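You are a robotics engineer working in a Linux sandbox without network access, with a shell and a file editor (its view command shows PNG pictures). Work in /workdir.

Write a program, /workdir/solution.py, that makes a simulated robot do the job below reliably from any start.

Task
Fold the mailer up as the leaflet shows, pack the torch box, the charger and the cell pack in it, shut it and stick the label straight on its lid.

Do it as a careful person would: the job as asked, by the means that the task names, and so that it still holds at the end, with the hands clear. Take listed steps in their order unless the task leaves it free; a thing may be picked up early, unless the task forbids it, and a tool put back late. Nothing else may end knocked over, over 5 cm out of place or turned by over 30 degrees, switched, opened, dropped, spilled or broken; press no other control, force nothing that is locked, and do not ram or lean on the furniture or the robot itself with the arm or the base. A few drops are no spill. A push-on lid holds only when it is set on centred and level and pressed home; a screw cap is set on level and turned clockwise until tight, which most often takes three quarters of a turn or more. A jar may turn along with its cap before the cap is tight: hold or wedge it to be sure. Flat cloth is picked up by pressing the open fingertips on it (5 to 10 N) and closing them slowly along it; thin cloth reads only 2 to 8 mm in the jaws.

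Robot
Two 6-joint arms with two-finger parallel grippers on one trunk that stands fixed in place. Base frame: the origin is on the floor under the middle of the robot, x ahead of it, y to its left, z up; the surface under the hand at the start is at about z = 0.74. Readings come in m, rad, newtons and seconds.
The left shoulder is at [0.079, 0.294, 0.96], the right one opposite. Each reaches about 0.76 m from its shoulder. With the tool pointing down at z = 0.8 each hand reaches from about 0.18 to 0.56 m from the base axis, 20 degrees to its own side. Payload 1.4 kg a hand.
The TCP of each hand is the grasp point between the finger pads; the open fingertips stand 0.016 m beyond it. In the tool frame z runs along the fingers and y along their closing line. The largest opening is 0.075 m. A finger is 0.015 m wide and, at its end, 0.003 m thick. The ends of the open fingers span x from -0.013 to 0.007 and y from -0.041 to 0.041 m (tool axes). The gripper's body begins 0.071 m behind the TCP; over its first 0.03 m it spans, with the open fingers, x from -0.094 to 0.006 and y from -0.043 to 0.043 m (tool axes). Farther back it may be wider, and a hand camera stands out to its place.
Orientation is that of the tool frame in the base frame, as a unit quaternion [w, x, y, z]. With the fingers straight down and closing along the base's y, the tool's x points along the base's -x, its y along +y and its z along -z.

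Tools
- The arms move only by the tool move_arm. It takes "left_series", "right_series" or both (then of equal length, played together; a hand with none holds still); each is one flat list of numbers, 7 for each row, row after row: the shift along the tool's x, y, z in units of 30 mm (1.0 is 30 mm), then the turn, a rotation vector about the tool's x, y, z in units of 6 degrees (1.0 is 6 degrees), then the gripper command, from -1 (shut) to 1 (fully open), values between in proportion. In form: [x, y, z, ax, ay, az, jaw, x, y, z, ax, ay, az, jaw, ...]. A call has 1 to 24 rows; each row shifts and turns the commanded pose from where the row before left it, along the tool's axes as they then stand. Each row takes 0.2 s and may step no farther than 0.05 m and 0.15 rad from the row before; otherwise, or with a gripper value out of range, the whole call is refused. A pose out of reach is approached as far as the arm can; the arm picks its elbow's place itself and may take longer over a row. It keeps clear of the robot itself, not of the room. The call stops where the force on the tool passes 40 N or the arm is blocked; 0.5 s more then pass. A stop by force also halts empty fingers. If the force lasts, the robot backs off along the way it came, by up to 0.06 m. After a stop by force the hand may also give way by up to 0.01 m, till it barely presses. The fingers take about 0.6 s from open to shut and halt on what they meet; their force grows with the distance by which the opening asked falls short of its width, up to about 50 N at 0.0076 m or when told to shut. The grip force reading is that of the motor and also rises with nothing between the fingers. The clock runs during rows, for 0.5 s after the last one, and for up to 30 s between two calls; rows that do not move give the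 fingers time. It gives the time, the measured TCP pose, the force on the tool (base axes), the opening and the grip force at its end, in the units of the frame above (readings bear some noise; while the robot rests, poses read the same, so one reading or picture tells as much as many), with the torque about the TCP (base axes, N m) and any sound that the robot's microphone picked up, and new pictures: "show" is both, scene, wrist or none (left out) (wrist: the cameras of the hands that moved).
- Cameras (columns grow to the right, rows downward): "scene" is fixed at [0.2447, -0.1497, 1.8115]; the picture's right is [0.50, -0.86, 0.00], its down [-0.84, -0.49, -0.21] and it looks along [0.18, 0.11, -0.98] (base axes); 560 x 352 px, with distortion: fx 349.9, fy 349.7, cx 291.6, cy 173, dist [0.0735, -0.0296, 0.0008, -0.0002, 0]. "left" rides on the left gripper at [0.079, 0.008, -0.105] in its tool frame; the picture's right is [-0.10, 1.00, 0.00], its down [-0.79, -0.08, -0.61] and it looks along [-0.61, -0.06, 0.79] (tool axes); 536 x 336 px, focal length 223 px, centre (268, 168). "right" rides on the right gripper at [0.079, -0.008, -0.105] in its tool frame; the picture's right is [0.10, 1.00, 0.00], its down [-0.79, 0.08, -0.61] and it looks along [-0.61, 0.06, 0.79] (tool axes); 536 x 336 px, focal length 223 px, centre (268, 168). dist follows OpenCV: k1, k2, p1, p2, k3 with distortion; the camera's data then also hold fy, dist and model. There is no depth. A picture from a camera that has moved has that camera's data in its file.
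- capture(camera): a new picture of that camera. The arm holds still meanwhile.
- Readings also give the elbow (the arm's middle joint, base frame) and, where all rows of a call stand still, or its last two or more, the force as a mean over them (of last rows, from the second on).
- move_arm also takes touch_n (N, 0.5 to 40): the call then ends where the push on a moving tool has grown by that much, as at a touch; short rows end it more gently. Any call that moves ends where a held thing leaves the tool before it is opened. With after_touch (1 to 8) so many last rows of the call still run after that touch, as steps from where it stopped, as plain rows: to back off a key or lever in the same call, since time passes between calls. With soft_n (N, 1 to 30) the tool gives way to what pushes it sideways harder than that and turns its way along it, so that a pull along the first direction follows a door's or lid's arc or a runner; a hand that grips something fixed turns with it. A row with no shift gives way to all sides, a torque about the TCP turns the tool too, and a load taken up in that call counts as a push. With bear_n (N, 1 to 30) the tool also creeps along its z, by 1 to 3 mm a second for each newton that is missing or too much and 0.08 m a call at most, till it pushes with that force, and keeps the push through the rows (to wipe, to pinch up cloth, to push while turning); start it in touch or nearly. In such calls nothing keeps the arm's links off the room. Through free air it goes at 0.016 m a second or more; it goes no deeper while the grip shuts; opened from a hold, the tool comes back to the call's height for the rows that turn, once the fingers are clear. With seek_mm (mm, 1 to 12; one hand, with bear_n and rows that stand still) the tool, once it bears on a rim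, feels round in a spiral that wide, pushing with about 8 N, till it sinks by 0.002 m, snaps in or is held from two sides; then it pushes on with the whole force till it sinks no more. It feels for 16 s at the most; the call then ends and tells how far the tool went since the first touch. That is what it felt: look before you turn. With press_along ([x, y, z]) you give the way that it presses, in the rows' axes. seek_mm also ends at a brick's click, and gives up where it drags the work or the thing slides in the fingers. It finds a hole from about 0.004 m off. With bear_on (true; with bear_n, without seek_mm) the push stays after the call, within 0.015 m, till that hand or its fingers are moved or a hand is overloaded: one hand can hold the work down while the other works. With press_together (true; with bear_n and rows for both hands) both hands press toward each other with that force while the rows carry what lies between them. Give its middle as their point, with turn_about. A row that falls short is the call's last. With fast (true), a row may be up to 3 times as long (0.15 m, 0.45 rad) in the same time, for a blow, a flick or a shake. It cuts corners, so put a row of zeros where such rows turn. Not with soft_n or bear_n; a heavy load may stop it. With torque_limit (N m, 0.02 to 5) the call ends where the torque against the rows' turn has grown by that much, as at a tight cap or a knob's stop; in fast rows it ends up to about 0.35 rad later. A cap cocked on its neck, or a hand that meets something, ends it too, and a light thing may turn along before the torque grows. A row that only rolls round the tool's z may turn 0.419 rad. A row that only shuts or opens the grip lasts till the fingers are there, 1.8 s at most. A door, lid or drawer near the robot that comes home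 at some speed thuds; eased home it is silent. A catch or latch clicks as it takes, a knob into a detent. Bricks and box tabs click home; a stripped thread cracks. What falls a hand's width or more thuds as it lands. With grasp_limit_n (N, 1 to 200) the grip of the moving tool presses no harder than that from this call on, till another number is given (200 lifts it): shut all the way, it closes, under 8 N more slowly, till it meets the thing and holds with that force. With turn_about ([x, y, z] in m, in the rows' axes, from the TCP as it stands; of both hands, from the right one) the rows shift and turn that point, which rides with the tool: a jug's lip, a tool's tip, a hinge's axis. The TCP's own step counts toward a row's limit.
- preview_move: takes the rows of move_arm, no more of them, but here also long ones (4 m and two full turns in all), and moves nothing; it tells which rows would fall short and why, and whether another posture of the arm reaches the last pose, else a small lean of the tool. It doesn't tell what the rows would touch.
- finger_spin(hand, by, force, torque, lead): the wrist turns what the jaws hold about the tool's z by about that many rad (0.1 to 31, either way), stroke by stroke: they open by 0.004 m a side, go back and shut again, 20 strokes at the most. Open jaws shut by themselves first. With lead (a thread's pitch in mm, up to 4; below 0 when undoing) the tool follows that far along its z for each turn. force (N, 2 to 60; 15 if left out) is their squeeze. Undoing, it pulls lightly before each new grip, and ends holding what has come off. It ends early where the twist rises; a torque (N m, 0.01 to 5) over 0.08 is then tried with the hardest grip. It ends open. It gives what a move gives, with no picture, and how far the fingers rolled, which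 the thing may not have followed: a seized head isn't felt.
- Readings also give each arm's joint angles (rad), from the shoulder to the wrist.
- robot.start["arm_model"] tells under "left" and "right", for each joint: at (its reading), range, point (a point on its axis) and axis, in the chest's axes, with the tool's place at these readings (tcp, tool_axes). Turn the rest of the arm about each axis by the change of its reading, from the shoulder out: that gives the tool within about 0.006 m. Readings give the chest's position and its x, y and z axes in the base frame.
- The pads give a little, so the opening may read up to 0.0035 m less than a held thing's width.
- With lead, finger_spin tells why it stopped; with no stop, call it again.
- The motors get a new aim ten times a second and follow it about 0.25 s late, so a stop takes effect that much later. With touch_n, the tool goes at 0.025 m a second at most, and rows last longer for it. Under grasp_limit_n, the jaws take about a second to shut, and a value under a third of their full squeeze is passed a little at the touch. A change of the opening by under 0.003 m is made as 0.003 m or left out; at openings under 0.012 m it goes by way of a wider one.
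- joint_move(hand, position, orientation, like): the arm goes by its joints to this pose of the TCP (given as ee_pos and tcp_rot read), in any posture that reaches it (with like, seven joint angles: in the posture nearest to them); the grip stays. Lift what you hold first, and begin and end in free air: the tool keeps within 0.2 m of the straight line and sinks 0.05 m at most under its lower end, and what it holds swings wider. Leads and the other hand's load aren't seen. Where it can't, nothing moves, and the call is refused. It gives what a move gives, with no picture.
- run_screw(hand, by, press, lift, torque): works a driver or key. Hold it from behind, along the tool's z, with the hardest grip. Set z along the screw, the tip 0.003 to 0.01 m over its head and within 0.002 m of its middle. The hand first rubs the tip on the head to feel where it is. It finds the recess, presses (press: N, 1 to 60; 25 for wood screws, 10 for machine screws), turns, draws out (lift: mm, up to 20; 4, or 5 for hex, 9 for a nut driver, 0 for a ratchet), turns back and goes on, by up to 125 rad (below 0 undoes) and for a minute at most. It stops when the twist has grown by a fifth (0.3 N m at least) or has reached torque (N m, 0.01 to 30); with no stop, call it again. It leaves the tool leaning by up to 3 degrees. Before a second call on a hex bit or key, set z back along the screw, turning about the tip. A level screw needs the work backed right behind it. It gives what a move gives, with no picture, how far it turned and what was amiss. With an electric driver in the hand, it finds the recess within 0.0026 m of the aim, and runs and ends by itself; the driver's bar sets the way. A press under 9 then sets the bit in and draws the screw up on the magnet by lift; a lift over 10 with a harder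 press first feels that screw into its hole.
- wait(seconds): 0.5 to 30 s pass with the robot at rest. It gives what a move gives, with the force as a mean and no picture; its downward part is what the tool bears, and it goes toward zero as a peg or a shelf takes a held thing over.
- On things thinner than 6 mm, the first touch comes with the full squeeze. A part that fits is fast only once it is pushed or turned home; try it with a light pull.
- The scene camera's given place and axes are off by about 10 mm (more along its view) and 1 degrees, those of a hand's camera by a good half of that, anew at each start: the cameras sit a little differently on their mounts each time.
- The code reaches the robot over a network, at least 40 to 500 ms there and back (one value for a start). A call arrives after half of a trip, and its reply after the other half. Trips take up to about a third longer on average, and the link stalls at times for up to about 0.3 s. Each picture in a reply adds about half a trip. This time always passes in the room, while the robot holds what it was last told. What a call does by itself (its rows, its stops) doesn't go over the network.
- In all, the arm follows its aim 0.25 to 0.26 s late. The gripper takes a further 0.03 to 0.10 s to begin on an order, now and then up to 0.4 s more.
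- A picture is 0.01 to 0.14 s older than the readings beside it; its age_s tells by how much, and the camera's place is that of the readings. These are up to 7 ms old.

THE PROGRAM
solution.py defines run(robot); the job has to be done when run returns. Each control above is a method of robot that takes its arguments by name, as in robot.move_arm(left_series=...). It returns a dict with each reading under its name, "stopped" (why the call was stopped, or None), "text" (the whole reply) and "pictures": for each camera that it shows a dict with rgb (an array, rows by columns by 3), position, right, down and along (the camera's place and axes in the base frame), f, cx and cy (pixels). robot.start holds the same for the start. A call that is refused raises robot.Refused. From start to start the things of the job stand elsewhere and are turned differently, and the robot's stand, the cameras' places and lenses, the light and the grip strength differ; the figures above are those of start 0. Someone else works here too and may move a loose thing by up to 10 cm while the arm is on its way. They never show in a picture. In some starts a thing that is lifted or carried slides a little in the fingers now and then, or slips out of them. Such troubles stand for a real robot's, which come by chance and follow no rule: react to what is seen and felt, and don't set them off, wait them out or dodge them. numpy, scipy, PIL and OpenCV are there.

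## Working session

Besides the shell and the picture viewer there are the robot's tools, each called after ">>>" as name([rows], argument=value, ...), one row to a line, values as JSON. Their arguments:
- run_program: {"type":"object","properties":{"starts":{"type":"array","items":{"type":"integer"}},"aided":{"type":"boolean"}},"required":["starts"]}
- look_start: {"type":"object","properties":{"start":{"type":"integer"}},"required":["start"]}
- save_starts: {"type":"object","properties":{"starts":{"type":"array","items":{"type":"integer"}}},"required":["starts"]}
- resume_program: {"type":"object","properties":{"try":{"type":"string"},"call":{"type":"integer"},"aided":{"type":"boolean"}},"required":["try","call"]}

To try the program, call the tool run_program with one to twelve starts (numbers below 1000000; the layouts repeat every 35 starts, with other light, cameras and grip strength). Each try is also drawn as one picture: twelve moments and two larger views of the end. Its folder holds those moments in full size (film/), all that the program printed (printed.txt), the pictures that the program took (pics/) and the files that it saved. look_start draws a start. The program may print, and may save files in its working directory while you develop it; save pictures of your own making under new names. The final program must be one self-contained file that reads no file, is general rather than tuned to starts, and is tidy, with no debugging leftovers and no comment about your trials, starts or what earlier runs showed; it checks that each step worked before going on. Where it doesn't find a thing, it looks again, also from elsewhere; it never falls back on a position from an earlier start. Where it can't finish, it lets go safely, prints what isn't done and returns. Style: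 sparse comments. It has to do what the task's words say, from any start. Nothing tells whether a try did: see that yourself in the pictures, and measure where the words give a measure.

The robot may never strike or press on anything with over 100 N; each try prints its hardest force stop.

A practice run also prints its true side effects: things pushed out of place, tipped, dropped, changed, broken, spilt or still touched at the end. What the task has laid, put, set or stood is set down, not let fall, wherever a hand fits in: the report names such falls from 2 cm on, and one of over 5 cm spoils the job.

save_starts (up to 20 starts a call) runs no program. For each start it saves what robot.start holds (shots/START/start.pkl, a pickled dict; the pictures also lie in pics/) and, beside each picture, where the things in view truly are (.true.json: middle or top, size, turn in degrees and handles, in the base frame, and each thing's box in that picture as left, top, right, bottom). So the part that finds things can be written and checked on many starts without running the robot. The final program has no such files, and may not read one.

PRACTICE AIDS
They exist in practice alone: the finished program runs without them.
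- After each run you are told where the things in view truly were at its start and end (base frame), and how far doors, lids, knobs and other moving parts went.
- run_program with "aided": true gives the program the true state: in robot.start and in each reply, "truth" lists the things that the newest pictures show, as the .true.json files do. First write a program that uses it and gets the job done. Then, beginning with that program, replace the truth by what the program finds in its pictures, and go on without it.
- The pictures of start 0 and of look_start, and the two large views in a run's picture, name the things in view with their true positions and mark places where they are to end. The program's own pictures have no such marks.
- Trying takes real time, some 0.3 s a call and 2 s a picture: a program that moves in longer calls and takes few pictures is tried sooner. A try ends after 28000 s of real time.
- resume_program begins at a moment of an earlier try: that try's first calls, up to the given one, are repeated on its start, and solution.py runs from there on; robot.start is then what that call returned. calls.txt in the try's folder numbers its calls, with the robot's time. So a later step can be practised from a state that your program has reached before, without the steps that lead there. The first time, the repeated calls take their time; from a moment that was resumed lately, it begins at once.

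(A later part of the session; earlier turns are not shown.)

```bash
cd /workdir && cat see.py world.py
```

```text
SLOTS = [np.array(box(87.5, 93, 19, 45)) * [a, b] / 1000 for a in (-1, 1) for b in (-1, 1)]


def rim(spacing=0.007):
    """Points along the panels' edges: place, way out, panel, and whether they border a slot."""
    out = []
    loops = [(k, PANELS[name][3][:, :2], 1) for k, name in enumerate(NAMES)] + [(0, slot, -1) for slot in SLOTS]
    for k, loop, sign in loops:
        for a, b in zip(loop, np.roll(loop, -1, 0)):
            n, normal = int(norm(b - a) / spacing), unit([b[1] - a[1], a[0] - b[0], 0])
            normal *= sign * np.sign(normal[:2] @ (a - loop.mean(0)))
            out += [[*(a + (b - a) * (i + 0.5) / n), 0.0015, *normal, k, sign < 0] for i in range(n)]
    out = np.array(out)
    return out[:, :3], out[:, 3:6], out[:, 6].astype(int), out[:, 7] > 0


def lineage(name):
    return [name] + lineage(PANELS[name][0]) if name else []


RIM, RIM_OUT, RIM_PANEL, RIM_SLOT = rim()
CARRIES = np.array([[hinge in lineage(name) for hinge in NAMES] for name in NAMES])
WINDING = np.sign(np.cross(CORNERS, np.roll(CORNERS, -1, 1))[..., 2].sum(1))
HINGE_POINTS, HINGE_AXES = (np.array([panel[k] for panel in PANELS.values()]) for k in (1, 2))


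def turned(F, v):
    return np.einsum('nij,nj->ni', F[:, :3, :3], v)


def strike(G, rays, which=slice(None)):
    """The depth at which each ray meets each panel; G holds the panels' frames as the camera sees them."""
    G = G[which]
    V = CORNERS[which] @ G[:, :3, :3].transpose(0, 2, 1) + G[:, None, :3, 3]
    height = (V[:, 0] * G[:, :3, 2]).sum(1)
    sides = np.cross(V, np.roll(V, -1, 1)) * (np.sign(height) * WINDING[which])[:, None, None]
    inside = (np.float32(sides.reshape(-1, 3)) @ rays.T).reshape(len(G), 8, -1).min(1) >= 0
    return np.where(inside, np.float32(height[:, None]) / (np.float32(G[:, :3, 2]) @ rays.T + 1e-9), np.inf)


def colour_cast(picture):
    """log(red / blue) of grey things."""
    rgb = cv2.GaussianBlur(np.float32(picture['rgb']) + 1, (0, 0), 1.5)
    hue = np.log(rgb[..., 0] / rgb[..., 2])[rgb.mean(2) > 70]
    low = np.percentile(hue, 15)
    return np.median(hue[(hue > low - 0.1) & (hue < low + 0.17)])


def pose_of(picture):
    U, _, V = np.linalg.svd(np.c_[picture['right'], picture['down'], picture['along']])
    return frame(picture['position'], U @ V)


class Shot:
    """A picture whose camera stands at T; `arms` are balls that may hide things in it."""

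    def __init__(self, picture, T, cast, arms=()):
        self.T, self.rgb, self.cast, self.far = T, np.float32(picture['rgb']) + 1, cast, T[2, 3] > 1.4
        self.f, self.centre = vec(picture['f'], picture.get('fy', picture['f'])), vec(picture['cx'], picture['cy']) - 0.5
        self.dist = vec(*picture.get('dist', [0] * 5))
        self.soft = cv2.GaussianBlur(self.rgb, (0, 0), 0.8)
        self.light = self.rgb.mean(2)
        self.tan = self.rgb[..., 0] - self.rgb[..., 2] * np.float32(np.exp(cast))
        self.hue = np.log(self.soft[..., 0] / self.soft[..., 2]) - np.float32(cast)
        self.card = np.float32((self.hue > 0.22) & (self.hue < 0.8) & (self.light > 20))
        self.arms = np.zeros(self.light.shape, np.uint8)
        for ball in arms:
            c = apply(inv(T), ball[:3])
            if c[2] > 2.2 * ball[3] and norm(c[:2]) < 1.6 * c[2]:
                cv2.circle(self.arms, tuple(int(v) for v in self.pixel(c)), int(self.f[0] * (ball[3] + 0.003) / c[2]) + 1, 1, -1)
        dark = np.uint8(self.soft.mean(2) < 0.55 * np.percentile(self.light, 60)) * (self.card == 0)
        self.hidden = np.float32(cv2.morphologyEx(dark, cv2.MORPH_OPEN, np.ones((5, 5))) | self.arms) * (1 - self.card)

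    def pixel(self, c):
        x = c[..., :2] / np.maximum(c[..., 2:], 0.005)
        k1, k2, p1, p2, _ = self.dist
        r, a, b = np.minimum((x * x).sum(-1, keepdims=True), 2), x[..., :1], x[..., 1:]
        skew = np.concatenate([2 * p1 * a * b + p2 * (r + 2 * a * a), p1 * (r + 2 * b * b) + 2 * p2 * a * b], -1)
        return (x * (1 + k1 * r + k2 * r * r) + skew) * self.f + self.centre

    def project(self, X):
        return self.pixel(apply(inv(self.T), X))

    def rays(self, px):
        K = vec([self.f[0], 0, self.centre[0]], [0, self.f[1], self.centre[1]], [0, 0, 1])
        x = cv2.undistortPoints(np.reshape(px, (-1, 1, 2)).astype(float), K, self.dist)[:, 0]
        return np.float32(np.c_[x, np.ones(len(x))])

    def ground(self, px, z):
        """Where pixels meet the level z."""
        d = self.rays(px) @ self.T[:3, :3].T
        return self.T[:3, 3] + d * ((z - self.T[2, 3]) / np.minimum(d[:, 2:], -0.02))

    def sample(self, image, px, outside=np.nan):
        px = np.float32(px).reshape(len(px), -1, 2)
        return cv2.remap(np.float32(image), px, None, cv2.INTER_LINEAR, borderValue=outside)

    def grid(self, F):
        """Rays round the mailer: whether each shows card (1), something else (-1) or an arm (0), and how bright."""
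        size = np.array(self.light.shape[::-1])
        px = np.clip(self.project(np.vstack([apply(T, c) for T, c in zip(F, CORNERS)])), 0, size - 1)
        low, high = px.min(0), px.max(0)
        low, high = np.maximum(low - 0.3 * (high - low) - 10, 0), np.minimum(high + 0.3 * (high - low) + 10, size - 1)
        step = max(2, int(np.sqrt(np.prod(high - low) / 4500)))
        px = np.mgrid[int(low[0]):int(high[0]):step, int(low[1]):int(high[1]):step].reshape(2, -1)
        vote = cv2.blur(2 * self.card - 1 + self.hidden, (step, step))[px[1], px[0]]
        keep = (np.abs(vote) > 0.05) | (np.arange(len(vote)) == 0)
        return self.rays(px.T[keep]), vote[keep], np.log(cv2.blur(self.light, (step, step))[px[1], px[0]][keep])

    def edges(self, G):
        """The rim points in view: panel, place, pixel, normal in the picture, and whether no card lies behind."""
        P = G[RIM_PANEL]
        X, out, up = turned(P, RIM) + P[:, :3, 3], turned(P, RIM_OUT), P[:, :3, 2]
        facing = -(up * X).sum(1) / norm(X, axis=1)
        X = X + up * (0.0015 * np.sign(facing) * np.where((out * X).sum(1) < 0, 0.5, 1))[:, None]
        px, size = self.pixel(X), np.array(self.light.shape[::-1])
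        i = np.flatnonzero((np.abs(facing) > 0.12) & (X[:, 2] > 0.03) & (px > 4).all(1) & (px < size - 5).all(1))
        if not len(i):
            return i, X[i], px[i], px[i], i > 0
        X, out, up, px, panel = X[i], out[i], up[i], px[i], RIM_PANEL[i]
        along = self.pixel(X + 0.001 * np.cross(up, out)) - px
        normal = along[:, ::-1] * [1, -1] / norm(along, axis=1, keepdims=True)
        normal *= np.sign((normal * (self.pixel(X + 0.001 * out) - px)).sum(1, keepdims=True))
        inner, outer = (strike(G, self.rays(px + normal * s)) for s in (-2, 3))
        free = np.isinf(outer.min(0)) | RIM_SLOT[i]
        behind = G[outer.argmin(0)]
        apart = np.abs(((X - behind[:, :3, 3]) * behind[:, :3, 2]).sum(1) - 0.0015) > 0.008
        creased = np.abs((behind[:, :3, 2] * up).sum(1)) < 0.9
        keep = (inner.argmin(0) == panel) & np.isfinite(inner.min(0)) & (free | (apart | creased) & (outer.min(0) > X[:, 2] - 0.008))
        return panel[keep], X[keep], px[keep], normal[keep], free[keep]

    def seek(self, px, normal, free, span):
        """How far along its normal each edge lies in the picture, and how much to trust that."""
        s = np.arange(-span - 5, span + 5.1, 0.5)
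        line = px[:, None] + s[:, None] * normal[:, None]
        beside = normal[:, None, ::-1] * [1, -1]
        tan, light = (sum(self.sample(image, line + k * beside) for k in (-1, 0, 1)) / 3 for image in (self.tan, self.light))
        card, clear = self.sample(self.card, line, 0), 1 - self.sample(self.hidden, line, 1)

        def at(a, k):
            return a[:, 10 + k:a.shape[1] - 10 + k]
        outline = (at(tan, -3) - at(tan, 3)) / (0.38 * at(light, -6)) * at(card, -5) * at(clear, 6) * at(clear, 10)
        outline *= at(tan, 5) < 0.6 * at(tan, -5)
        shade = 2 * np.abs(np.log(at(light, -3) / at(light, 3))) * at(card, -6) * at(card, 8)
        strength = np.nan_to_num(np.where(free[:, None], outline, shade))
        peak = (strength[:, 1:-1] >= strength[:, :-2]) & (strength[:, 1:-1] >= strength[:, 2:])
        score = np.minimum(strength[:, 1:-1], 0.6) * peak * np.exp(-0.7 * (s[11:-11] / span) ** 2)
        j, n = score.argmax(1) + 1, np.arange(len(px))
        a, b, c = strength[n, j - 1], strength[n, j], strength[n, j + 1]
        trust = np.where(free, b > 0.4, 0.3 * (b > 0.22)) * (score.max(1) > 0)
        return s[j + 10] + 0.25 * (a - c) / np.minimum(a - 2 * b + c, -1e-6), trust


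class Fit:
    """Fits the mailer to pictures. Unknowns: its shift and turn, each hinge (rad), and each camera's twist."""
    SIZE = 3 + len(NAMES)

    def __init__(self, shots, M, angles, doubt):
        self.shots, self.M0, self.doubt = shots, M, doubt
        self.angles0 = np.array([angles.get(name, 0) for name in NAMES])
        self.x = np.zeros(len(doubt))
        self.grids = [shot.grid(frames(M, angles)) for shot in shots]

    def mailer(self, x=None):
        x = self.x if x is None else x
        return self.M0 @ flat(*x[:3], 0), dict(zip(NAMES, self.angles0 + deg(x[3:self.SIZE])))

    def views(self, x):
        F = frames(*self.mailer(x))
        return [inv(shot.T @ twist(t)) @ F for shot, t in zip(self.shots, x[self.SIZE:].reshape(-1, 6))]

    def likeness(self, depths):
        """Card is to be covered, and each panel evenly lit."""
        total = 0
        for depth, (_, vote, light) in zip(depths, self.grids):
            hit = np.isfinite(depth.min(0))
            on = hit & (vote > 0.7)
            panel, light = depth[:, on].argmin(0), light[on]
            mean = np.bincount(panel, light, len(NAMES)) / np.maximum(np.bincount(panel, None, len(NAMES)), 1)
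            total += vote[hit].sum() - 0.6 * np.minimum((light - mean[panel]) ** 2 / 0.09, 1).sum()
        return total

    def scan(self, k, scale):
        """Tries one unknown over its range."""
        moved = CARRIES[:, k - 3] if 3 <= k < self.SIZE else slice(None)
        depths = [strike(G, grid[0]) for G, grid in zip(self.views(self.x), self.grids)]
        best = (-np.inf, 0)
        for value in self.x[k] + np.linspace(-2.4, 2.4, 13) * scale * self.doubt[k]:
            x = np.where(np.arange(len(self.x)) == k, value, self.x)
            for depth, G, grid in zip(depths, self.views(x), self.grids):
                depth[moved] = strike(G, grid[0], moved)
            best = max(best, (self.likeness(depths) - 2 * (value / self.doubt[k]) ** 2, value))
        self.x[k] = best[1]

    def refine(self, span):
        """One Gauss-Newton round on the edges found within `span` pixels."""
        rows, offsets, trusts, self.support = [], [], [], []
        for n, (shot, G) in enumerate(zip(self.shots, self.views(self.x))):
            panel, X, px, normal, free = shot.edges(G)
            if not len(panel):
                continue
            offset, trust = shot.seek(px, normal, free, span)
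            slope = np.stack([((shot.pixel(X + 1e-4 * e) - px) * normal).sum(1) for e in np.eye(3)], 1) / 1e-4
            moment = np.cross(X, slope)
            M = inv(shot.T @ twist(self.x[self.SIZE + 6 * n:])) @ self.mailer()[0]
            axes = np.vstack([M[:3, 2], turned(G, HINGE_AXES)])
            points = np.vstack([M[:3, 3], turned(G, HINGE_POINTS) + G[:, :3, 3]])
            J = np.zeros((len(X), len(self.x)))
            J[:, :2] = slope @ M[:3, :2]
            J[:, 2:self.SIZE] = moment @ axes.T + slope @ np.cross(points, axes).T
            J[:, 3:self.SIZE] *= CARRIES[panel]
            J[:, self.SIZE + 6 * n:][:, :6] = -np.c_[slope, moment]
            rows.append(J), offsets.append(offset), trusts.append(trust)
            self.support.append(((trust == 1) & (np.abs(offset) < 1.5))[free & (shot.sample(shot.hidden, px + 4 * normal)[:, 0] < 0.1)])
        prior = np.diag(np.maximum(self.doubt, 1e-6) ** -2.)
        self.H, step = 0 * prior, np.zeros(len(self.x))
        if rows:
            J, offset, trust = np.vstack(rows), np.concatenate(offsets), np.concatenate(trusts)
            for width in np.geomspace(span / 2, max(0.5, span / 5), 6):
                weight = 0.25 * trust / (1 + ((offset - J @ step) / width) ** 2) ** 2 / width ** 2
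                self.H = J.T @ (J * weight[:, None])
                step = np.linalg.solve(self.H + prior, J.T @ (weight * offset) - prior @ self.x)
        self.x += step
        self.error = np.sqrt(np.diag(np.linalg.inv(self.H + prior)))

    def solve(self):
        coarse = np.r_[0.003, 0.003, 0.02, [0.08] * len(NAMES), ([0.1] * 3 + [0.03] * 3) * len(self.shots)]
        for scale in (1, 0.5, 0.25):
            for k in np.flatnonzero(self.doubt * scale > coarse / 2):
                self.scan(k, scale)
        for span in (12, 8, 5, 3, 3):
            self.refine(span)
        support = np.concatenate(self.support + [np.zeros(1)])
        self.found, self.quality = support.sum(), support.mean()
        return self


def slab(width, length, *heights):
    return [(a * width / 2000, b * length / 2000, z / 1000) for a in (-1, 1) for b in (-1, 1) for z in heights]


SHAPE = {'torch box': vec(*slab(40, 72, 0, 26)), 'cell pack': vec(*slab(36, 52, 0, 24)),
         'charger': vec(*slab(32, 80, 9), *slab(26, 78, 22)), 'label': vec(*slab(95, 95, 0))}
WAYS = np.c_[np.cos(np.arange(24) * np.pi / 12), np.sin(np.arange(24) * np.pi / 12)]


def colour_mask(shot, name):
    if name == 'torch box':
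        return (shot.hue < -0.25) & (shot.light > 25)
    if name == 'cell pack':
        blue = np.where((shot.hue > 0.45) & (shot.light > 25), shot.soft[..., 2] * np.exp(shot.cast / 2) / shot.soft[..., 1], 1)
        _, labels = cv2.connectedComponents(np.uint8(blue < (0.57 if shot.far else 0.68)))
        return np.isin(labels, labels[blue < 0.55]) & (labels > 0)
    light = np.where(shot.hidden > 0, np.median(shot.light[shot.hidden == 0]), shot.light)
    small = np.uint8(np.minimum(cv2.resize(light, None, fx=0.25, fy=0.25, interpolation=cv2.INTER_AREA), 255))
    ground = cv2.resize(cv2.medianBlur(small, 21 if shot.far else 45), light.shape[::-1])
    return (shot.light > (1.17 if name == 'charger' else 1.23) * ground) & (np.abs(shot.hue) < 0.2) & (shot.arms == 0)


def patches(mask, reach):
    """The pixels of each group of marks; single specks are left out."""
    _, labels, stats, _ = cv2.connectedComponentsWithStats(np.uint8(mask))
    mask = mask & (stats[labels, cv2.CC_STAT_AREA] > 3)
    _, labels, stats, _ = cv2.connectedComponentsWithStats(cv2.dilate(np.uint8(mask), np.ones((reach, reach))))
    return [np.argwhere((labels == k) & mask)[:, ::-1] for k in np.flatnonzero(stats[:, cv2.CC_STAT_AREA] > 50)[1:]]


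def sightings(shot, name, level, far_end):
    """Each patch that may be the thing, standing at `level`: its misfit (m) and place, best first."""
    shape, found, (rows, columns) = SHAPE[name], [], shot.light.shape
    top = shape[shape[:, 2] == shape[:, 2].max()]
    ahead = shot.ground(np.mgrid[1:rows:2, 1:columns:2][::-1].reshape(2, -1).T, level)[:, 0]
    beyond = cv2.resize(np.uint8(ahead > far_end).reshape(rows // 2, -1), (columns, rows)) * (name in ('charger', 'label'))
    for patch in patches(colour_mask(shot, name) & (beyond == 0), 2 if shot.far or name == 'label' else 5):
        px = np.float32(cv2.convexHull(np.int32(patch))[:, 0])
        (x, y), sides, _ = cv2.minAreaRect(np.float32(shot.ground(px, level + shape[:, 2].mean())[:, :2]))
        if not (0.6 < max(sides) / np.ptp(shape[:, 1]) < 2.2 and min(sides) > 0.5 * np.ptp(shape[:, 0]) and 0.15 < x < far_end and abs(y) < 0.66):
            continue
        extent = px @ WAYS.T
        ends = px[extent.argmax(0)]
        clear = shot.sample(shot.arms | beyond, ends + 3 * WAYS, 1)[:, 0] < 0.5
        if clear.sum() < 13:
            continue

        def misfit(p):
            off, lit = ((shot.project(apply(flat(*p[:3], level), s)) @ WAYS.T).max(0) + p[3] - extent.max(0) for s in (shape, top))
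            if name == 'charger':
                off = 0.15 * off + 0.85 * np.clip(0, lit, off)
            return np.r_[np.where(clear, off, np.minimum(off, 0)), 1.5 * (p[3] + 0.4)]
        best = min((least_squares(misfit, [x, y, yaw, 0], x_scale=[0.001, 0.001, 0.03, 1], loss='soft_l1', max_nfev=15)
                    for yaw in (0, 1, 2)), key=lambda o: o.cost)
        P = flat(*best.x[:3], level)
        found.append((np.sqrt(np.mean(best.fun ** 2)) * apply(inv(shot.T), P[:3, 3])[2] / shot.f[0], P))
    return sorted(found, key=lambda f: f[0])


SIZE = {'torch box': (0.04, 0.072, 0.026), 'charger': (0.032, 0.08, 0.022), 'cell pack': (0.036, 0.052, 0.024),
        'feeder': (0.12, 0.142, 0.078), 'leaflet': (0.4, 2, 0.3)}
ITEMS = ('torch box', 'charger', 'cell pack')


def aside(hand, z=0.95):
    return frame([0.31, 0.36 * SIDE[hand], z], DOWN)


class Room(Rig):
    """Knows where things are, and leads the arms round them."""

    def __init__(self, robot):
        super().__init__(robot)
        self.M, self.angle, self.things, self.level, self.wall = None, {}, {}, TABLE + 0.085, -0.5
        self.load = {h: np.zeros((0, 4)) for h in HANDS}

    def arm(self, hand, T, jaw):
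        return np.vstack([placed(T, self.load[hand]), body(hand, T, jaw)])

    def room(self, hand, poses, jaw):
        """For each pose, the least room between the arm and anything else."""
        balls = np.array([self.arm(hand, T, jaw) for T in poses])
        mate = OTHER[hand]
        gaps = [gap(balls, self.arm(mate, self.pose(mate), self.jaw[mate])), *((balls[..., 1:3] - balls[..., 3:]).min(1) - [self.wall, self.level]).T]
        if self.M is not None:
            gaps.append(card_gap(balls[:, :-3], self.M, self.angle).min(axis=(1, 2)))
        gaps += [block_gap(balls, P, SIZE[name]).min(-1) for name, P in self.things.items()]
        return np.min(gaps, axis=0)

    def route(self, hand, goal, jaw, margin):
        """By how much the best way to the goal misses the margin, and its poses."""
        start = self.cmd[hand]
        ends = self.room(hand, [start, goal], jaw)
        slack = min(0.004, self.reach(hand, goal), self.reach(hand, start))

        def lay(stops):
            q = [ik(hand, T)[0] for T in stops]
            path = []
            for a, b, T in zip(q, q[1:], stops[1:]):
                n = int(np.abs(b - a).max() / 0.09) + 1
                path += [fk(hand, a + (b - a) * i / n) for i in range(1, n)] + [T]
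            return path

        def shortfall(path):
            away = np.array([[spread(T, E) for T in path] for E in (start, goal)])
            need = np.minimum(margin, (ends[:, None] + 0.2 * away).min(0) - 0.003)
            return max(0, (need - self.room(hand, path, jaw)).max(), 3 * (slack - min(self.reach(hand, T) for T in path)))

        def steps_off(E, room):
            lifts = [vec(-x, y * SIDE[hand], z) for x in (0, 0.05) for y in (0, 0.08, 0.16) for z in (0, 0.05, 0.11)][1:]
            offers = [frame(d) @ E for d in lifts] + [E @ frame(-EZ * 0.07)]
            return [[]] + [[T] for T in offers if self.reach(hand, T) > 0.005 and self.room(hand, [T], jaw)[0] > min(margin, room + 0.008)]

        direct = lay([start, goal])
        best = (shortfall(direct), direct)
        if best[0] > 0:
            leave, come = steps_off(start, ends[0]), steps_off(goal, ends[1])
            between = [[], [aside(hand, 0.88)], [aside(hand, 0.96)]]
            ways = [[start, *a, *m, *b, goal] for a in leave for b in come for m in between]
            q = {id(T): ik(hand, T)[0] for way in leave + come + between + [[start, goal]] for T in way}
            ways.sort(key=lambda way: sum(norm((q[id(a)] - q[id(b)]) * [2, 2, 2, 1, 1, 0.5]) for a, b in zip(way, way[1:])))
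            for way in ways[1:10] + ways[10::max(1, len(ways) // 50)]:
                path = lay(way)
                best = min(best, (shortfall(path), path), key=lambda b: b[0])
                if best[0] == 0:
                    break
        return best

    def travel(self, hand, goal, jaw=None, exact=True):
        """Through free air to the goal; there the command is matched to the pose again."""
        jaw = self.jaw[hand] if jaw is None else jaw
        for margin in (0.025, 0.045, 0.07):
            miss, path = self.route(hand, goal, max(jaw, self.jaw[hand]), margin)
            if miss > 0.002: self.say('ROUTE', hand, miss)  #d
            reply = self.go(hand, [(T, jaw) for T in path], step=0.04, turn=0.14, rest=1, tries=1)
            if 'held' in reply['stopped'] if reply['stopped'] else spread(self.pose(hand), goal) < 0.04:
                break
            self.cmd[hand] = self.pose(hand)
        else:
            raise Stuck(f'the {hand} arm cannot get through')
        if exact and spread(self.pose(hand), goal) > 0.002:
            self.cmd[hand] = self.pose(hand)
            self.go(hand, goal, step=0.01, rest=1)
```

```bash
cd /workdir && cat eyes.py hands.py
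```

```text
CAMERAS = ('scene', 'left', 'right')
FLAW_MEAN = vec(*[0] * 9, 0.009, -0.011, 0, *[0] * 6)
FLAW_DOUBT = vec(*[0.03] * 6, *[0.003] * 3, *[0.008] * 3, *[0.007] * 3, *[0.012] * 3)
LABEL_OFFSET = 0.0235
PLAN_STEP = 0.004
PLAN = np.mgrid[0.05:1.0:PLAN_STEP, -0.7:0.75:PLAN_STEP].transpose(1, 2, 0)


def untwist(T):
    return np.r_[T[:3, 3], rotvec(T[:3, :3])]


class Eyes(Room):
    """Calibrates the arms and cameras on the flat blank, and finds things."""

    def __init__(self, robot):
        super().__init__(robot)
        self.cast = {c: colour_cast(self.picture(c)) for c in CAMERAS}
        self.mount = {h: inv(self.reading(h)) @ pose_of(self.picture(h)) for h in HANDS}
        self.tweak = {c: np.zeros(6) for c in CAMERAS}
        self.bare, self.foot, self.mirages, self.holder = np.zeros(PLAN.shape[:2], bool), 0.7, [], None

    def picture(self, camera):
        if camera not in self.pictures:
            self.pictures[camera] = self.robot.capture(camera=camera)['pictures'][camera]
        return self.pictures[camera]

    def eye(self, camera, given):
        """Where a camera truly is."""
        if camera in HANDS:
            given = self.truly(camera, given @ inv(self.mount[camera])) @ self.mount[camera]
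        return given @ twist(self.tweak[camera])

    def shot(self, camera):
        arms = []
        for h in HANDS:
            balls = body(h, self.pose(h), self.width(h))
            upper = [[*(shoulder(h) + s * (balls[-1, :3] - shoulder(h))), 0.045] for s in np.linspace(0, 1, 6)]
            arms += [*balls[:2 * len(FINGER_BALLS)]] if h == camera else [*balls, *upper]
        picture = self.picture(camera)
        return Shot(picture, self.eye(camera, pose_of(picture)), self.cast[camera], arms)

    def plan_view(self, shot, image, outside=0):
        """A picture laid out on the table's grid."""
        X = np.dstack([PLAN, np.full(PLAN.shape[:2], TABLE)])
        return shot.sample(image, np.where(apply(inv(shot.T), X)[..., 2:] > 0.02, shot.project(X), -9), outside)

    def find_blank(self):
        """Searches the whole table for the flat blank."""
        shot = self.shot('scene')
        votes = self.plan_view(shot, 2 * shot.card - 1 + shot.hidden)
        offers = []
        for yaw in rad(np.arange(0, 360, 5)):
            mask = np.zeros((161, 161), np.float32)
            for outline in OUTLINES:
                cv2.fillConvexPoly(mask, np.int32(np.round(outline @ rot(EZ * yaw)[1::-1, :2].T / PLAN_STEP + 80)), 1)
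            _, score, _, (j, i) = cv2.minMaxLoc(cv2.filter2D(votes, -1, mask, borderType=cv2.BORDER_CONSTANT))
            offers.append((score / mask.sum(), *PLAN[i, j], yaw))
        score, *place = max(offers)
        fit = Fit([shot], flat(*place), {}, np.r_[0.003, 0.003, 0.02, np.zeros(len(NAMES) + 6)]).solve()
        self.say('blank', score, fit.found, fit.quality)  #d
        if score < 0.3:
            raise Stuck('the flat mailer is not in view')
        self.M, self.angle = fit.mailer()

    def find_leaflet(self):
        shot = self.shot('scene')
        light = self.plan_view(shot, shot.light * (1 - shot.arms))
        level = np.median(light[(light > 0) & (np.abs(PLAN - [0.55, 0.1]) < [0.12, 0.5]).all(-1)])
        bright = np.uint8((light > 1.3 * level) & (np.abs(PLAN - [0.72, 0.08]) < [0.15, 0.45]).all(-1))
        bright = cv2.morphologyEx(cv2.morphologyEx(bright, cv2.MORPH_OPEN, np.ones((2, 2))), cv2.MORPH_CLOSE, np.ones((5, 5)))
        n, labels, stats, _ = cv2.connectedComponentsWithStats(bright)
        boards = [k for k in range(1, n) if stats[k, cv2.CC_STAT_WIDTH] * PLAN_STEP > 0.25]
        if boards:
            board = labels == max(boards, key=lambda k: stats[k, cv2.CC_STAT_AREA])
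            self.foot = np.percentile(PLAN[board.argmax(0)[board.any(0)], 0, 0], 25)
        self.things['leaflet'] = flat(self.foot + SIZE['leaflet'][0] / 2, 0, 0)

    def tour(self, hand, seed, count=12):
        """Poses that show the blank to a hand's camera and differ in all joints."""
        rng = np.random.default_rng(seed)
        corners, offers = apply(self.M, CORNERS.reshape(-1, 3)), []
        for _ in range(20000):
            place = rng.uniform([0.27, -0.15, 0.85], [0.52, 0.45, 0.98]) * [1, SIDE[hand], 1]
            T = frame(place, ori(-SIDE[hand] * rng.uniform(-40, 110), rng.uniform(-10, 55), rng.uniform(-60, 60)))
            eye = T @ self.mount[hand]
            c = apply(inv(eye), corners)
            if (eye[0, 3] > 0.22 and (np.abs(c[:, :2]) < c[:, 2:] * [1.1, 0.7]).all(1).mean() > 0.5
                    and self.reach(hand, T) > 0.035 and self.room(hand, [T], 0.075)[0] > 0.02):
                offers.append((ik(hand, T)[0] * [2, 2, 2, 1, 1, 0.7], T))
                if len(offers) == 150:
                    break
        chosen = offers[:1]
        while len(chosen) < min(count, len(offers)):
            chosen.append(max(offers, key=lambda a: min(norm(a[0] - b[0]) for b in chosen)))
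        q = chosen[0][0]
        while chosen:
            q, T = chosen.pop(int(np.argmin([norm(a[0] - q) for a in chosen])))
            yield T

    def sight(self, hand, T):
        """Measures where a hand's camera is, against the blank."""
        self.travel(hand, T, 0.075, exact=False)
        shot = self.shot(hand)
        fit = Fit([shot], self.M, {}, np.r_[np.zeros(Fit.SIZE), [0.02] * 3, [0.06] * 3]).solve()
        self.say('sight', fit.found, fit.quality, quiet=True)  #d
        if fit.quality < 0.68 or fit.found < 50:
            return []
        scatter = np.linalg.inv(fit.H[-6:, -6:] + 100 * np.eye(6)) + np.diag([0.0008 ** 2] * 3 + [0.003 ** 2] * 3)
        return [(hand, pose_of(self.picture(hand)), shot.T @ twist(fit.x[-6:]), np.linalg.cholesky(np.linalg.inv(scatter)).T)]

    def calibrate(self):
        views = []
        for seed in range(5):
            for hand in HANDS:
                if sum(view[0] == hand for view in views) < 9:
                    for T in self.tour(hand, seed):
                        views += self.sight(hand, T)
                    self.stand_off(hand)
                    before = self.M
                    self.find_blank()
                    if spread(before, self.M) > 0.003:
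                        views = []
                    else:
                        self.M = before
            if all(sum(view[0] == hand for view in views) >= 9 for hand in HANDS):
                break
        else:
            raise Stuck('the hand cameras do not see the blank well enough')

        def misfit(z):
            for hand, part in zip(HANDS, z[3:].reshape(2, 18)):
                flaws = FLAW_MEAN * np.where(np.arange(18) == 9, SIDE[hand], 1) + FLAW_DOUBT * part
                self.flaws[hand], self.tweak[hand] = flaws[:12], flaws[12:]
            D = self.M @ flat(*z[:3] * 0.03, 0) @ inv(self.M)
            return np.concatenate([W @ untwist(inv(D @ T) @ self.eye(hand, given)) for hand, given, T, W in views] + [z])
        z = least_squares(misfit, least_squares(misfit, np.zeros(39), max_nfev=3).x, loss='soft_l1', f_scale=2, ftol=1e-3).x
        residual = misfit(z)
        self.say('calibrated', len(views), residual[:-39].std(), *[deg(self.flaws[h][:6]) for h in HANDS])  #d
        self.M = self.M @ flat(*z[:3] * 0.03, 0)
        self.cmd = {h: self.pose(h) for h in HANDS}
        self.tweak['scene'] = Fit([self.shot('scene')], self.M, {}, np.r_[np.zeros(Fit.SIZE), [0.01] * 3, [0.017] * 3]).solve().x[-6:]

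    def note_table(self):
        """Adds what the scene picture shows of the bare table."""
        shot = self.shot('scene')
        light, hue = self.plan_view(shot, shot.soft.mean(2) * (1 - shot.arms)), self.plan_view(shot, shot.hue)
        level = np.median(light[(light > 0) & (np.abs(PLAN - [0.5, 0]) < [0.15, 0.45]).all(-1)])
        shade = np.log(np.maximum(light, 1) / level)
        even = cv2.morphologyEx(shade, cv2.MORPH_GRADIENT, np.ones((3, 3))) < 0.16
        self.bare |= even & (np.abs(shade) < 0.4) & (np.abs(hue) < 0.16) | (self.plan_view(shot, shot.card) > 0.5)

    def spot(self, name, cameras, within=1):
        """Where the pictures of this moment show a thing, if they do, within some way of where it was."""
        offers = []
        for camera in cameras:
            shot = self.shot(camera)
            for misfit, P in sightings(shot, *(('label', TABLE + 0.075) if name == 'feeder' else (name, TABLE)), self.foot - 0.006):
                if name == 'feeder':
                    P = flat(*P[:2, 3], (heading(P) + np.pi / 4) % (np.pi / 2) - 0.75 * np.pi) @ frame(EY * LABEL_OFFSET)
                if name != 'feeder' and block_gap(vec([*P[:2, 3], TABLE + 0.01, 0]), self.things['feeder'], SIZE['feeder'])[0] < 0:
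                    continue
                away = norm(P[:2, 3] - self.things[name][:2, 3]) if name in self.things else 0.05
                doubts = sum(k == name and norm(P[:2, 3] - p) < 0.04 for k, p in self.mirages)
                if away < within and misfit < np.interp(away, [0.02, 0.04, 0.14, 0.2], [0.0045, 0.0028, 0.0028, 0.002]):
                    offers.append((misfit + 0.01 * min(away, 0.3) + 0.002 * norm(shot.T[:3, 3] - P[:3, 3]) + 0.002 * doubts, P))
        return min(offers, key=lambda o: o[0])[1] if offers else None

    def stand_off(self, hand):
        if hand != self.holder and not len(self.load[hand]) and spread(self.cmd[hand], aside(hand)) > 0.01:
            self.travel(hand, aside(hand), exact=False)

    def find(self, name):
        """Looks for a thing, from other places too if need be."""
        side = 1 if name in ('torch box', 'charger') else -1
        if name in self.things:
            side = np.sign(self.things[name][1, 3])
        views = [(y, turn) for way in (side, -side) for y, turn in way * vec([0.36, 0], [0.12, 30], [0.4, -40], [0.02, -20])]
        for k, (y, turn) in enumerate([(0, 0)] + views):
            hand = 'left' if y > 0 else 'right'
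            if y and hand != self.holder and not len(self.load[hand]):
                if abs(y) < 0.2:
                    self.stand_off(OTHER[hand])
                self.travel(hand, frame([0.33, y, 0.96], ori(turn, 10)), 0.075, exact=False)
            P = self.spot(name, ('scene', hand) if y else CAMERAS, 0.15 if k < 2 else 1)
            if P is not None:
                self.say('found', name, P, self.off(name, P))  #d
                self.things[name] = P
                self.wall = min(self.wall, P[1, 3] - 0.11)
                return P
            self.record('miss', CAMERAS, name=name)  #d
        raise Stuck(f'the {name} is nowhere to be seen')

    def survey(self):
        for hand in HANDS:
            self.stand_off(hand)
        self.find_blank()
        self.find_leaflet()
        if not self.recall():  #d
            self.calibrate()  #D
        gauge(self)  #d
        self.find_leaflet()
        self.note_table()
        self.travel('left', frame([0.22, 0.54, 0.98], ori(50)), exact=False)
        self.travel('right', frame([0.33, -0.05, 0.96], ori(30)), exact=False)
        self.note_table()
        self.record('survey', CAMERAS)  #d
        for name in ('feeder',) + ITEMS:
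            self.find(name)
        self.level = TABLE + 0.005

    def look(self, cameras=CAMERAS, shift=6, **expected):
        """Fits the mailer to new pictures. It may have shifted by some mm; for hinges, give (angle, doubt) in degrees."""
        shots = [self.shot(camera) for camera in cameras]
        self.angle.update({name: angle for name, (angle, _) in expected.items()})
        hinges = [rad(expected[name][1] if name in expected else 3 * (abs(self.angle[name]) > 3)) for name in NAMES]
        eyes = [[0.0005] * 3 + [0.001] * 3 if shot.far else [0.0015] * 3 + [0.006] * 3 for shot in shots]
        self.record('look', cameras, shift=shift, expected=expected)  #d
        fit = Fit(shots, self.M, self.angle, np.r_[vec(1, 1, 7) * shift / 1000, hinges, np.ravel(eyes)]).solve()
        self.M, self.angle = fit.mailer()
        self.judge(fit)  #d
        return fit


FLIP_U, FLIP_Y = np.diag([-1., 1, 1]), np.diag([1., -1, 1])
NOTHING = np.zeros((0, 4))


def raised(T, height):
    return frame(EZ * height) @ T


def grasps(leans, sides=(0,), backs=(90, -90)):
    """The tool's frames on an item that it takes."""
    turns = [ori(back, lean, side) for side in sides for lean in leans for back in backs]
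    return [frame(vec(0, 0, 0.005) - R @ TIP + R[:, 0] * [1, 1, 0] * 0.004, R) for R in turns]


def span(name, G):
    return SIZE[name][int(abs(G[1, 1]) > 0.7)]


class Hands(Eyes):
    """Moves that are told in the mailer's frame, and the handling of the items."""

    def pushing(self, hand, T, force, point=TIP):
        """The command that pushes from T with `force`, or with as much of it as is within reach."""
        for share in (1, 0.9, 0.8, 0.7, 0.6, 0.4):
            command = forcing(hand, T, share * force, point)
            if self.reach(hand, command) > 0.002:
                break
        return command

    def at(self, hand, u, v, z, turn, finger=0, push=(0, 0, 0), point=None):
        """Command for a fingertip at (u, v, z) mm that pushes with `push`; given for the left hand, mirrored for the right."""
        p, R, tip, push = vec(u, v, z) / 1000, ori(*turn), TIP + EY * finger / 1000, vec(*push)
        if hand == 'right':
            p, R, tip, push = FLIP_U @ p, FLIP_U @ R @ FLIP_Y, FLIP_Y @ tip, FLIP_U @ push
        T = self.M @ frame(p - R @ tip, R)
        return self.pushing(hand, T, self.M[:3, :3] @ push, tip if point is None else point) if push.any() else T

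    def tip(self, hand, finger=0):
        return apply(inv(self.M) @ self.pose(hand), TIP + EY * finger / 1000 * SIDE[hand]) * 1000 * [SIDE[hand], 1, 1]

    def settle(self, hand, T, tries=2):
        """Corrects the command until the measured pose is T."""
        for _ in range(tries):
            if spread(self.pose(hand), T) > 0.0025:
                self.go(hand, self.cmd[hand] @ inv(self.pose(hand)) @ T, step=0.01)

    def fits(self, hand, poses, jaw, skip=None):
        """The least margin of some poses, to the arm's reach and to the things on the table."""
        reach = min(self.reach(hand, T) for T in poses)
        if reach < 0:
            return reach
        balls = np.vstack([body(hand, T, jaw) for T in poses])
        gaps = [block_gap(balls, P, SIZE[name]).min() for name, P in self.things.items() if name != skip]
        return min(reach, (balls[:, 1] - balls[:, 3]).min() - self.wall, *gaps)

    def best_grasp(self, name, places, offers, hands=HANDS):
        """The margin, hand and grasp that suit an item at all these places."""
        best = (-9, None, None)
        for k, G in enumerate(offers):
            for hand in hands:
                margin = min(self.fits(hand, [raised(P @ G, h) for P in places for h in (0, 0.04)], span(name, G) + 0.025, name), 0.025)
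                margin *= 1 - 0.006 * k - max(0, -places[0][1, 3] * SIDE[hand])
                best = max(best, (margin, hand, G), key=lambda b: b[0])
        return best

    def still_there(self, hand, name):
        """Looks at a thing from close by; true if it lies about where it was seen."""
        before = self.things[name]
        self.record('hover', [hand], name=name)  #d
        P = self.spot(name, [hand], 0.14)
        P = self.spot(name, ['scene'], 0.14) if P is None else P
        if P is None:
            self.mirages.append((name, before[:2, 3]))
            self.stand_off(hand)
            self.find(name)
            return False
        self.things[name] = P if P[:3, 0] @ before[:3, 0] > 0 else P @ flat(0, 0, np.pi, 0)
        self.say('hover', name, P, self.off(name, P))  #d
        return spread(self.things[name], before) < 0.04

    def hover(self, hand, name, T, jaw):
        self.travel(hand, raised(T @ frame(-EZ * 0.05), 0.02), jaw)
        return self.still_there(hand, name)

    def pick(self, hand, name, G):
        """Takes an item; gives the tool's frame on it, or None."""
        size = SIZE[name]
        if not self.hover(hand, name, self.things[name] @ G, span(name, G) + 0.028):
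            return None
        P = self.things[name]
        self.go(hand, raised(P @ G, 0.03), step=0.015, rest=1)
        again = self.spot(name, [hand], 0.14)
        self.record('hover', [hand], name=name)  #d
        if again is not None and norm(again[:2, 3] - P[:2, 3]) > 0.008:
            self.things[name] = again
            return None
        self.settle(hand, raised(P @ G, 0.03), 1)
        self.go(hand, raised(self.cmd[hand], -0.029), step=0.008, rest=1)
        self.go(hand, (self.cmd[hand], 0), rest=6, grasp_limit_n=12)
        self.say('pick', name, apply(inv(P) @ self.pose(hand), TIP) * 1000, self.width(hand))  #d
        if not self.holds(hand, span(name, G)):
            self.go(hand, [(self.cmd[hand], 0.075)] * 3 + [raised(self.cmd[hand], 0.06)])
            return None
        held = inv(P) @ self.pose(hand)
        tip, across = apply(held, TIP), np.round(G[:3, 1])
        held = frame(-across * (tip @ across)) @ about(tip, np.cross(held[:3, 1], across)) @ held
        del self.things[name]
        self.load[hand] = placed(inv(held), vec(*[[0, y * (size[1] - size[0]) / 2, size[2] / 2, size[0] / 2] for y in (-1, 0, 1)]))
        return held

    def holds(self, hand, width, give=0.008):
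        return -give < self.width(hand) - width < 0.004

    def release(self, hand, name, P, rise):
        self.go(hand, (self.cmd[hand], max(self.width(hand), SIZE[name][0]) + 0.01), rest=3)
        self.load[hand], self.things[name] = NOTHING, P
        self.go(hand, raised(self.cmd[hand], rise), step=0.02)

    def drag(self, name):
        """Draws an item that is out of reach toward the robot with a fingertip."""
        P = self.things[name]
        hand = 'left' if P[1, 3] > 0 else 'right'
        inward = unit((shoulder(hand) - P[:3, 3]) * [1, 1, 0])
        offers = [ori(deg(np.arctan2(-inward[1], -inward[0])), lean) for lean in (20, 30, 40, 50, 60)]

        def on(R, way=0, z=0):
            return frame(self.things[name][:3, 3] + inward * (way + 0.005) + EZ * (SIZE[name][2] + z) - R @ TIP, R)
        R = max(offers, key=lambda R: min(self.fits(hand, [on(R), on(R, 0, 0.04)], 0, name), 0.025))
        way = np.clip(norm((shoulder(hand) - P[:3, 3])[:2]) - 0.44, 0.05, 0.15)
        if self.hover(hand, name, on(R), 0.06):
            self.go(hand, [(on(R, 0, 0.03), 0), on(R, 0, 0.012)], step=0.012)
            self.go(hand, [on(R)] + [forcing(hand, on(R, s), -EZ * 4 + inward * 2 * (s > 0), TIP) for s in (0, way)], step=0.008)
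            self.go(hand, raised(self.pose(hand), 0.06), step=0.015)
            self.things[name] = frame(inward * way) @ self.things[name]

    def parking(self, name, keep_out):
        """The nearest free place from which an item can be packed; None if it lies at such a place."""
        P, size = self.things[name], vec(*SIZE[name])
        bare = self.bare.copy()
        for item in ITEMS:
            if item in self.things:
                bare |= block_gap(np.dstack([PLAN, np.full(PLAN.shape, [TABLE, 0.02])]), self.things[item], SIZE[item]) < 0
        bare = cv2.morphologyEx(np.uint8(bare), cv2.MORPH_CLOSE, np.ones((3, 3)))
        space = cv2.distanceTransform(bare, cv2.DIST_L2, 3) * PLAN_STEP
        offers = [(0, P)]
        for x, y in PLAN[::4, ::4][space[::4, ::4] > 0.055]:
            if max(self.foot - 0.46, 0.27) < x < 0.56 and self.wall + 0.1 < y < 0.62 and y * P[1, 3] > 0:
                away = np.arctan2(y - 0.3 * np.sign(y), x - 0.06) - np.pi / 2
                offers += [(0.05 + norm([x, y] - P[:2, 3]) + 0.05 * abs(turn), flat(x, y, away + turn)) for turn in (0, -0.6, 0.6)]
        others = np.vstack([keep_out] + [placed(Q, vec(*[[0, y, 0.02, 0.035] for y in (-0.025, 0.025)]))
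                                         for item, Q in self.things.items() if item in ITEMS and item != name])
        best = (-1, P)
        for _, Q in sorted(offers, key=lambda o: o[0]):
            near = others[norm(others[:, :2] - Q[:2, 3], axis=1) < 0.15]
            margin = min([*block_gap(near, Q, size), 0.02])
            if margin > best[0]:
                margin = min(margin, self.best_grasp(name, [Q], grasps([35, 30]), ['left' if Q[1, 3] > 0 else 'right'])[0])
                best = max(best, (margin + 0.011 * (Q is P), Q), key=lambda b: b[0])
            if best[0] > 0.0175:
                break
        self.say('parking', name, best[0], best[1])  #d
        return None if best[1] is P else best[1]

    def park(self, name, keep_out):
        """Sets an item where it is out of the way and well to take."""
        for _ in range(8):
            Q = self.parking(name, keep_out)
            if Q is None:
                return
            P, offers = self.things[name], grasps((20, 35, 5, -10, 50), (0, 10, -10), (90, -90, 0, 180)[:4 if SIZE[name][1] < 0.06 else 2])
            margin, hand, G, Q = max(((*self.best_grasp(name, [P, end], offers), end) for end in (Q, Q @ flat(0, 0, np.pi, 0))), key=lambda b: b[0])
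            self.say('grasp', hand, margin)  #d
            if margin < 0.004 and norm((P[:3, 3] - shoulder('left' if P[1, 3] > 0 else 'right'))[:2]) > 0.48:
                self.drag(name)
            else:
                held = self.pick(hand, name, G)
                if held is not None:
                    self.go(hand, raised(self.cmd[hand], 0.035), step=0.015)
                    self.travel(hand, raised(Q @ held, 0.035))
                    self.go(hand, raised(Q @ held, -0.002), step=0.007, rest=1)
                    self.release(hand, name, Q, 0.05)
            self.stand_off(hand)
            self.find(name)
        raise Stuck(f'the {name} could not be set aside')
```

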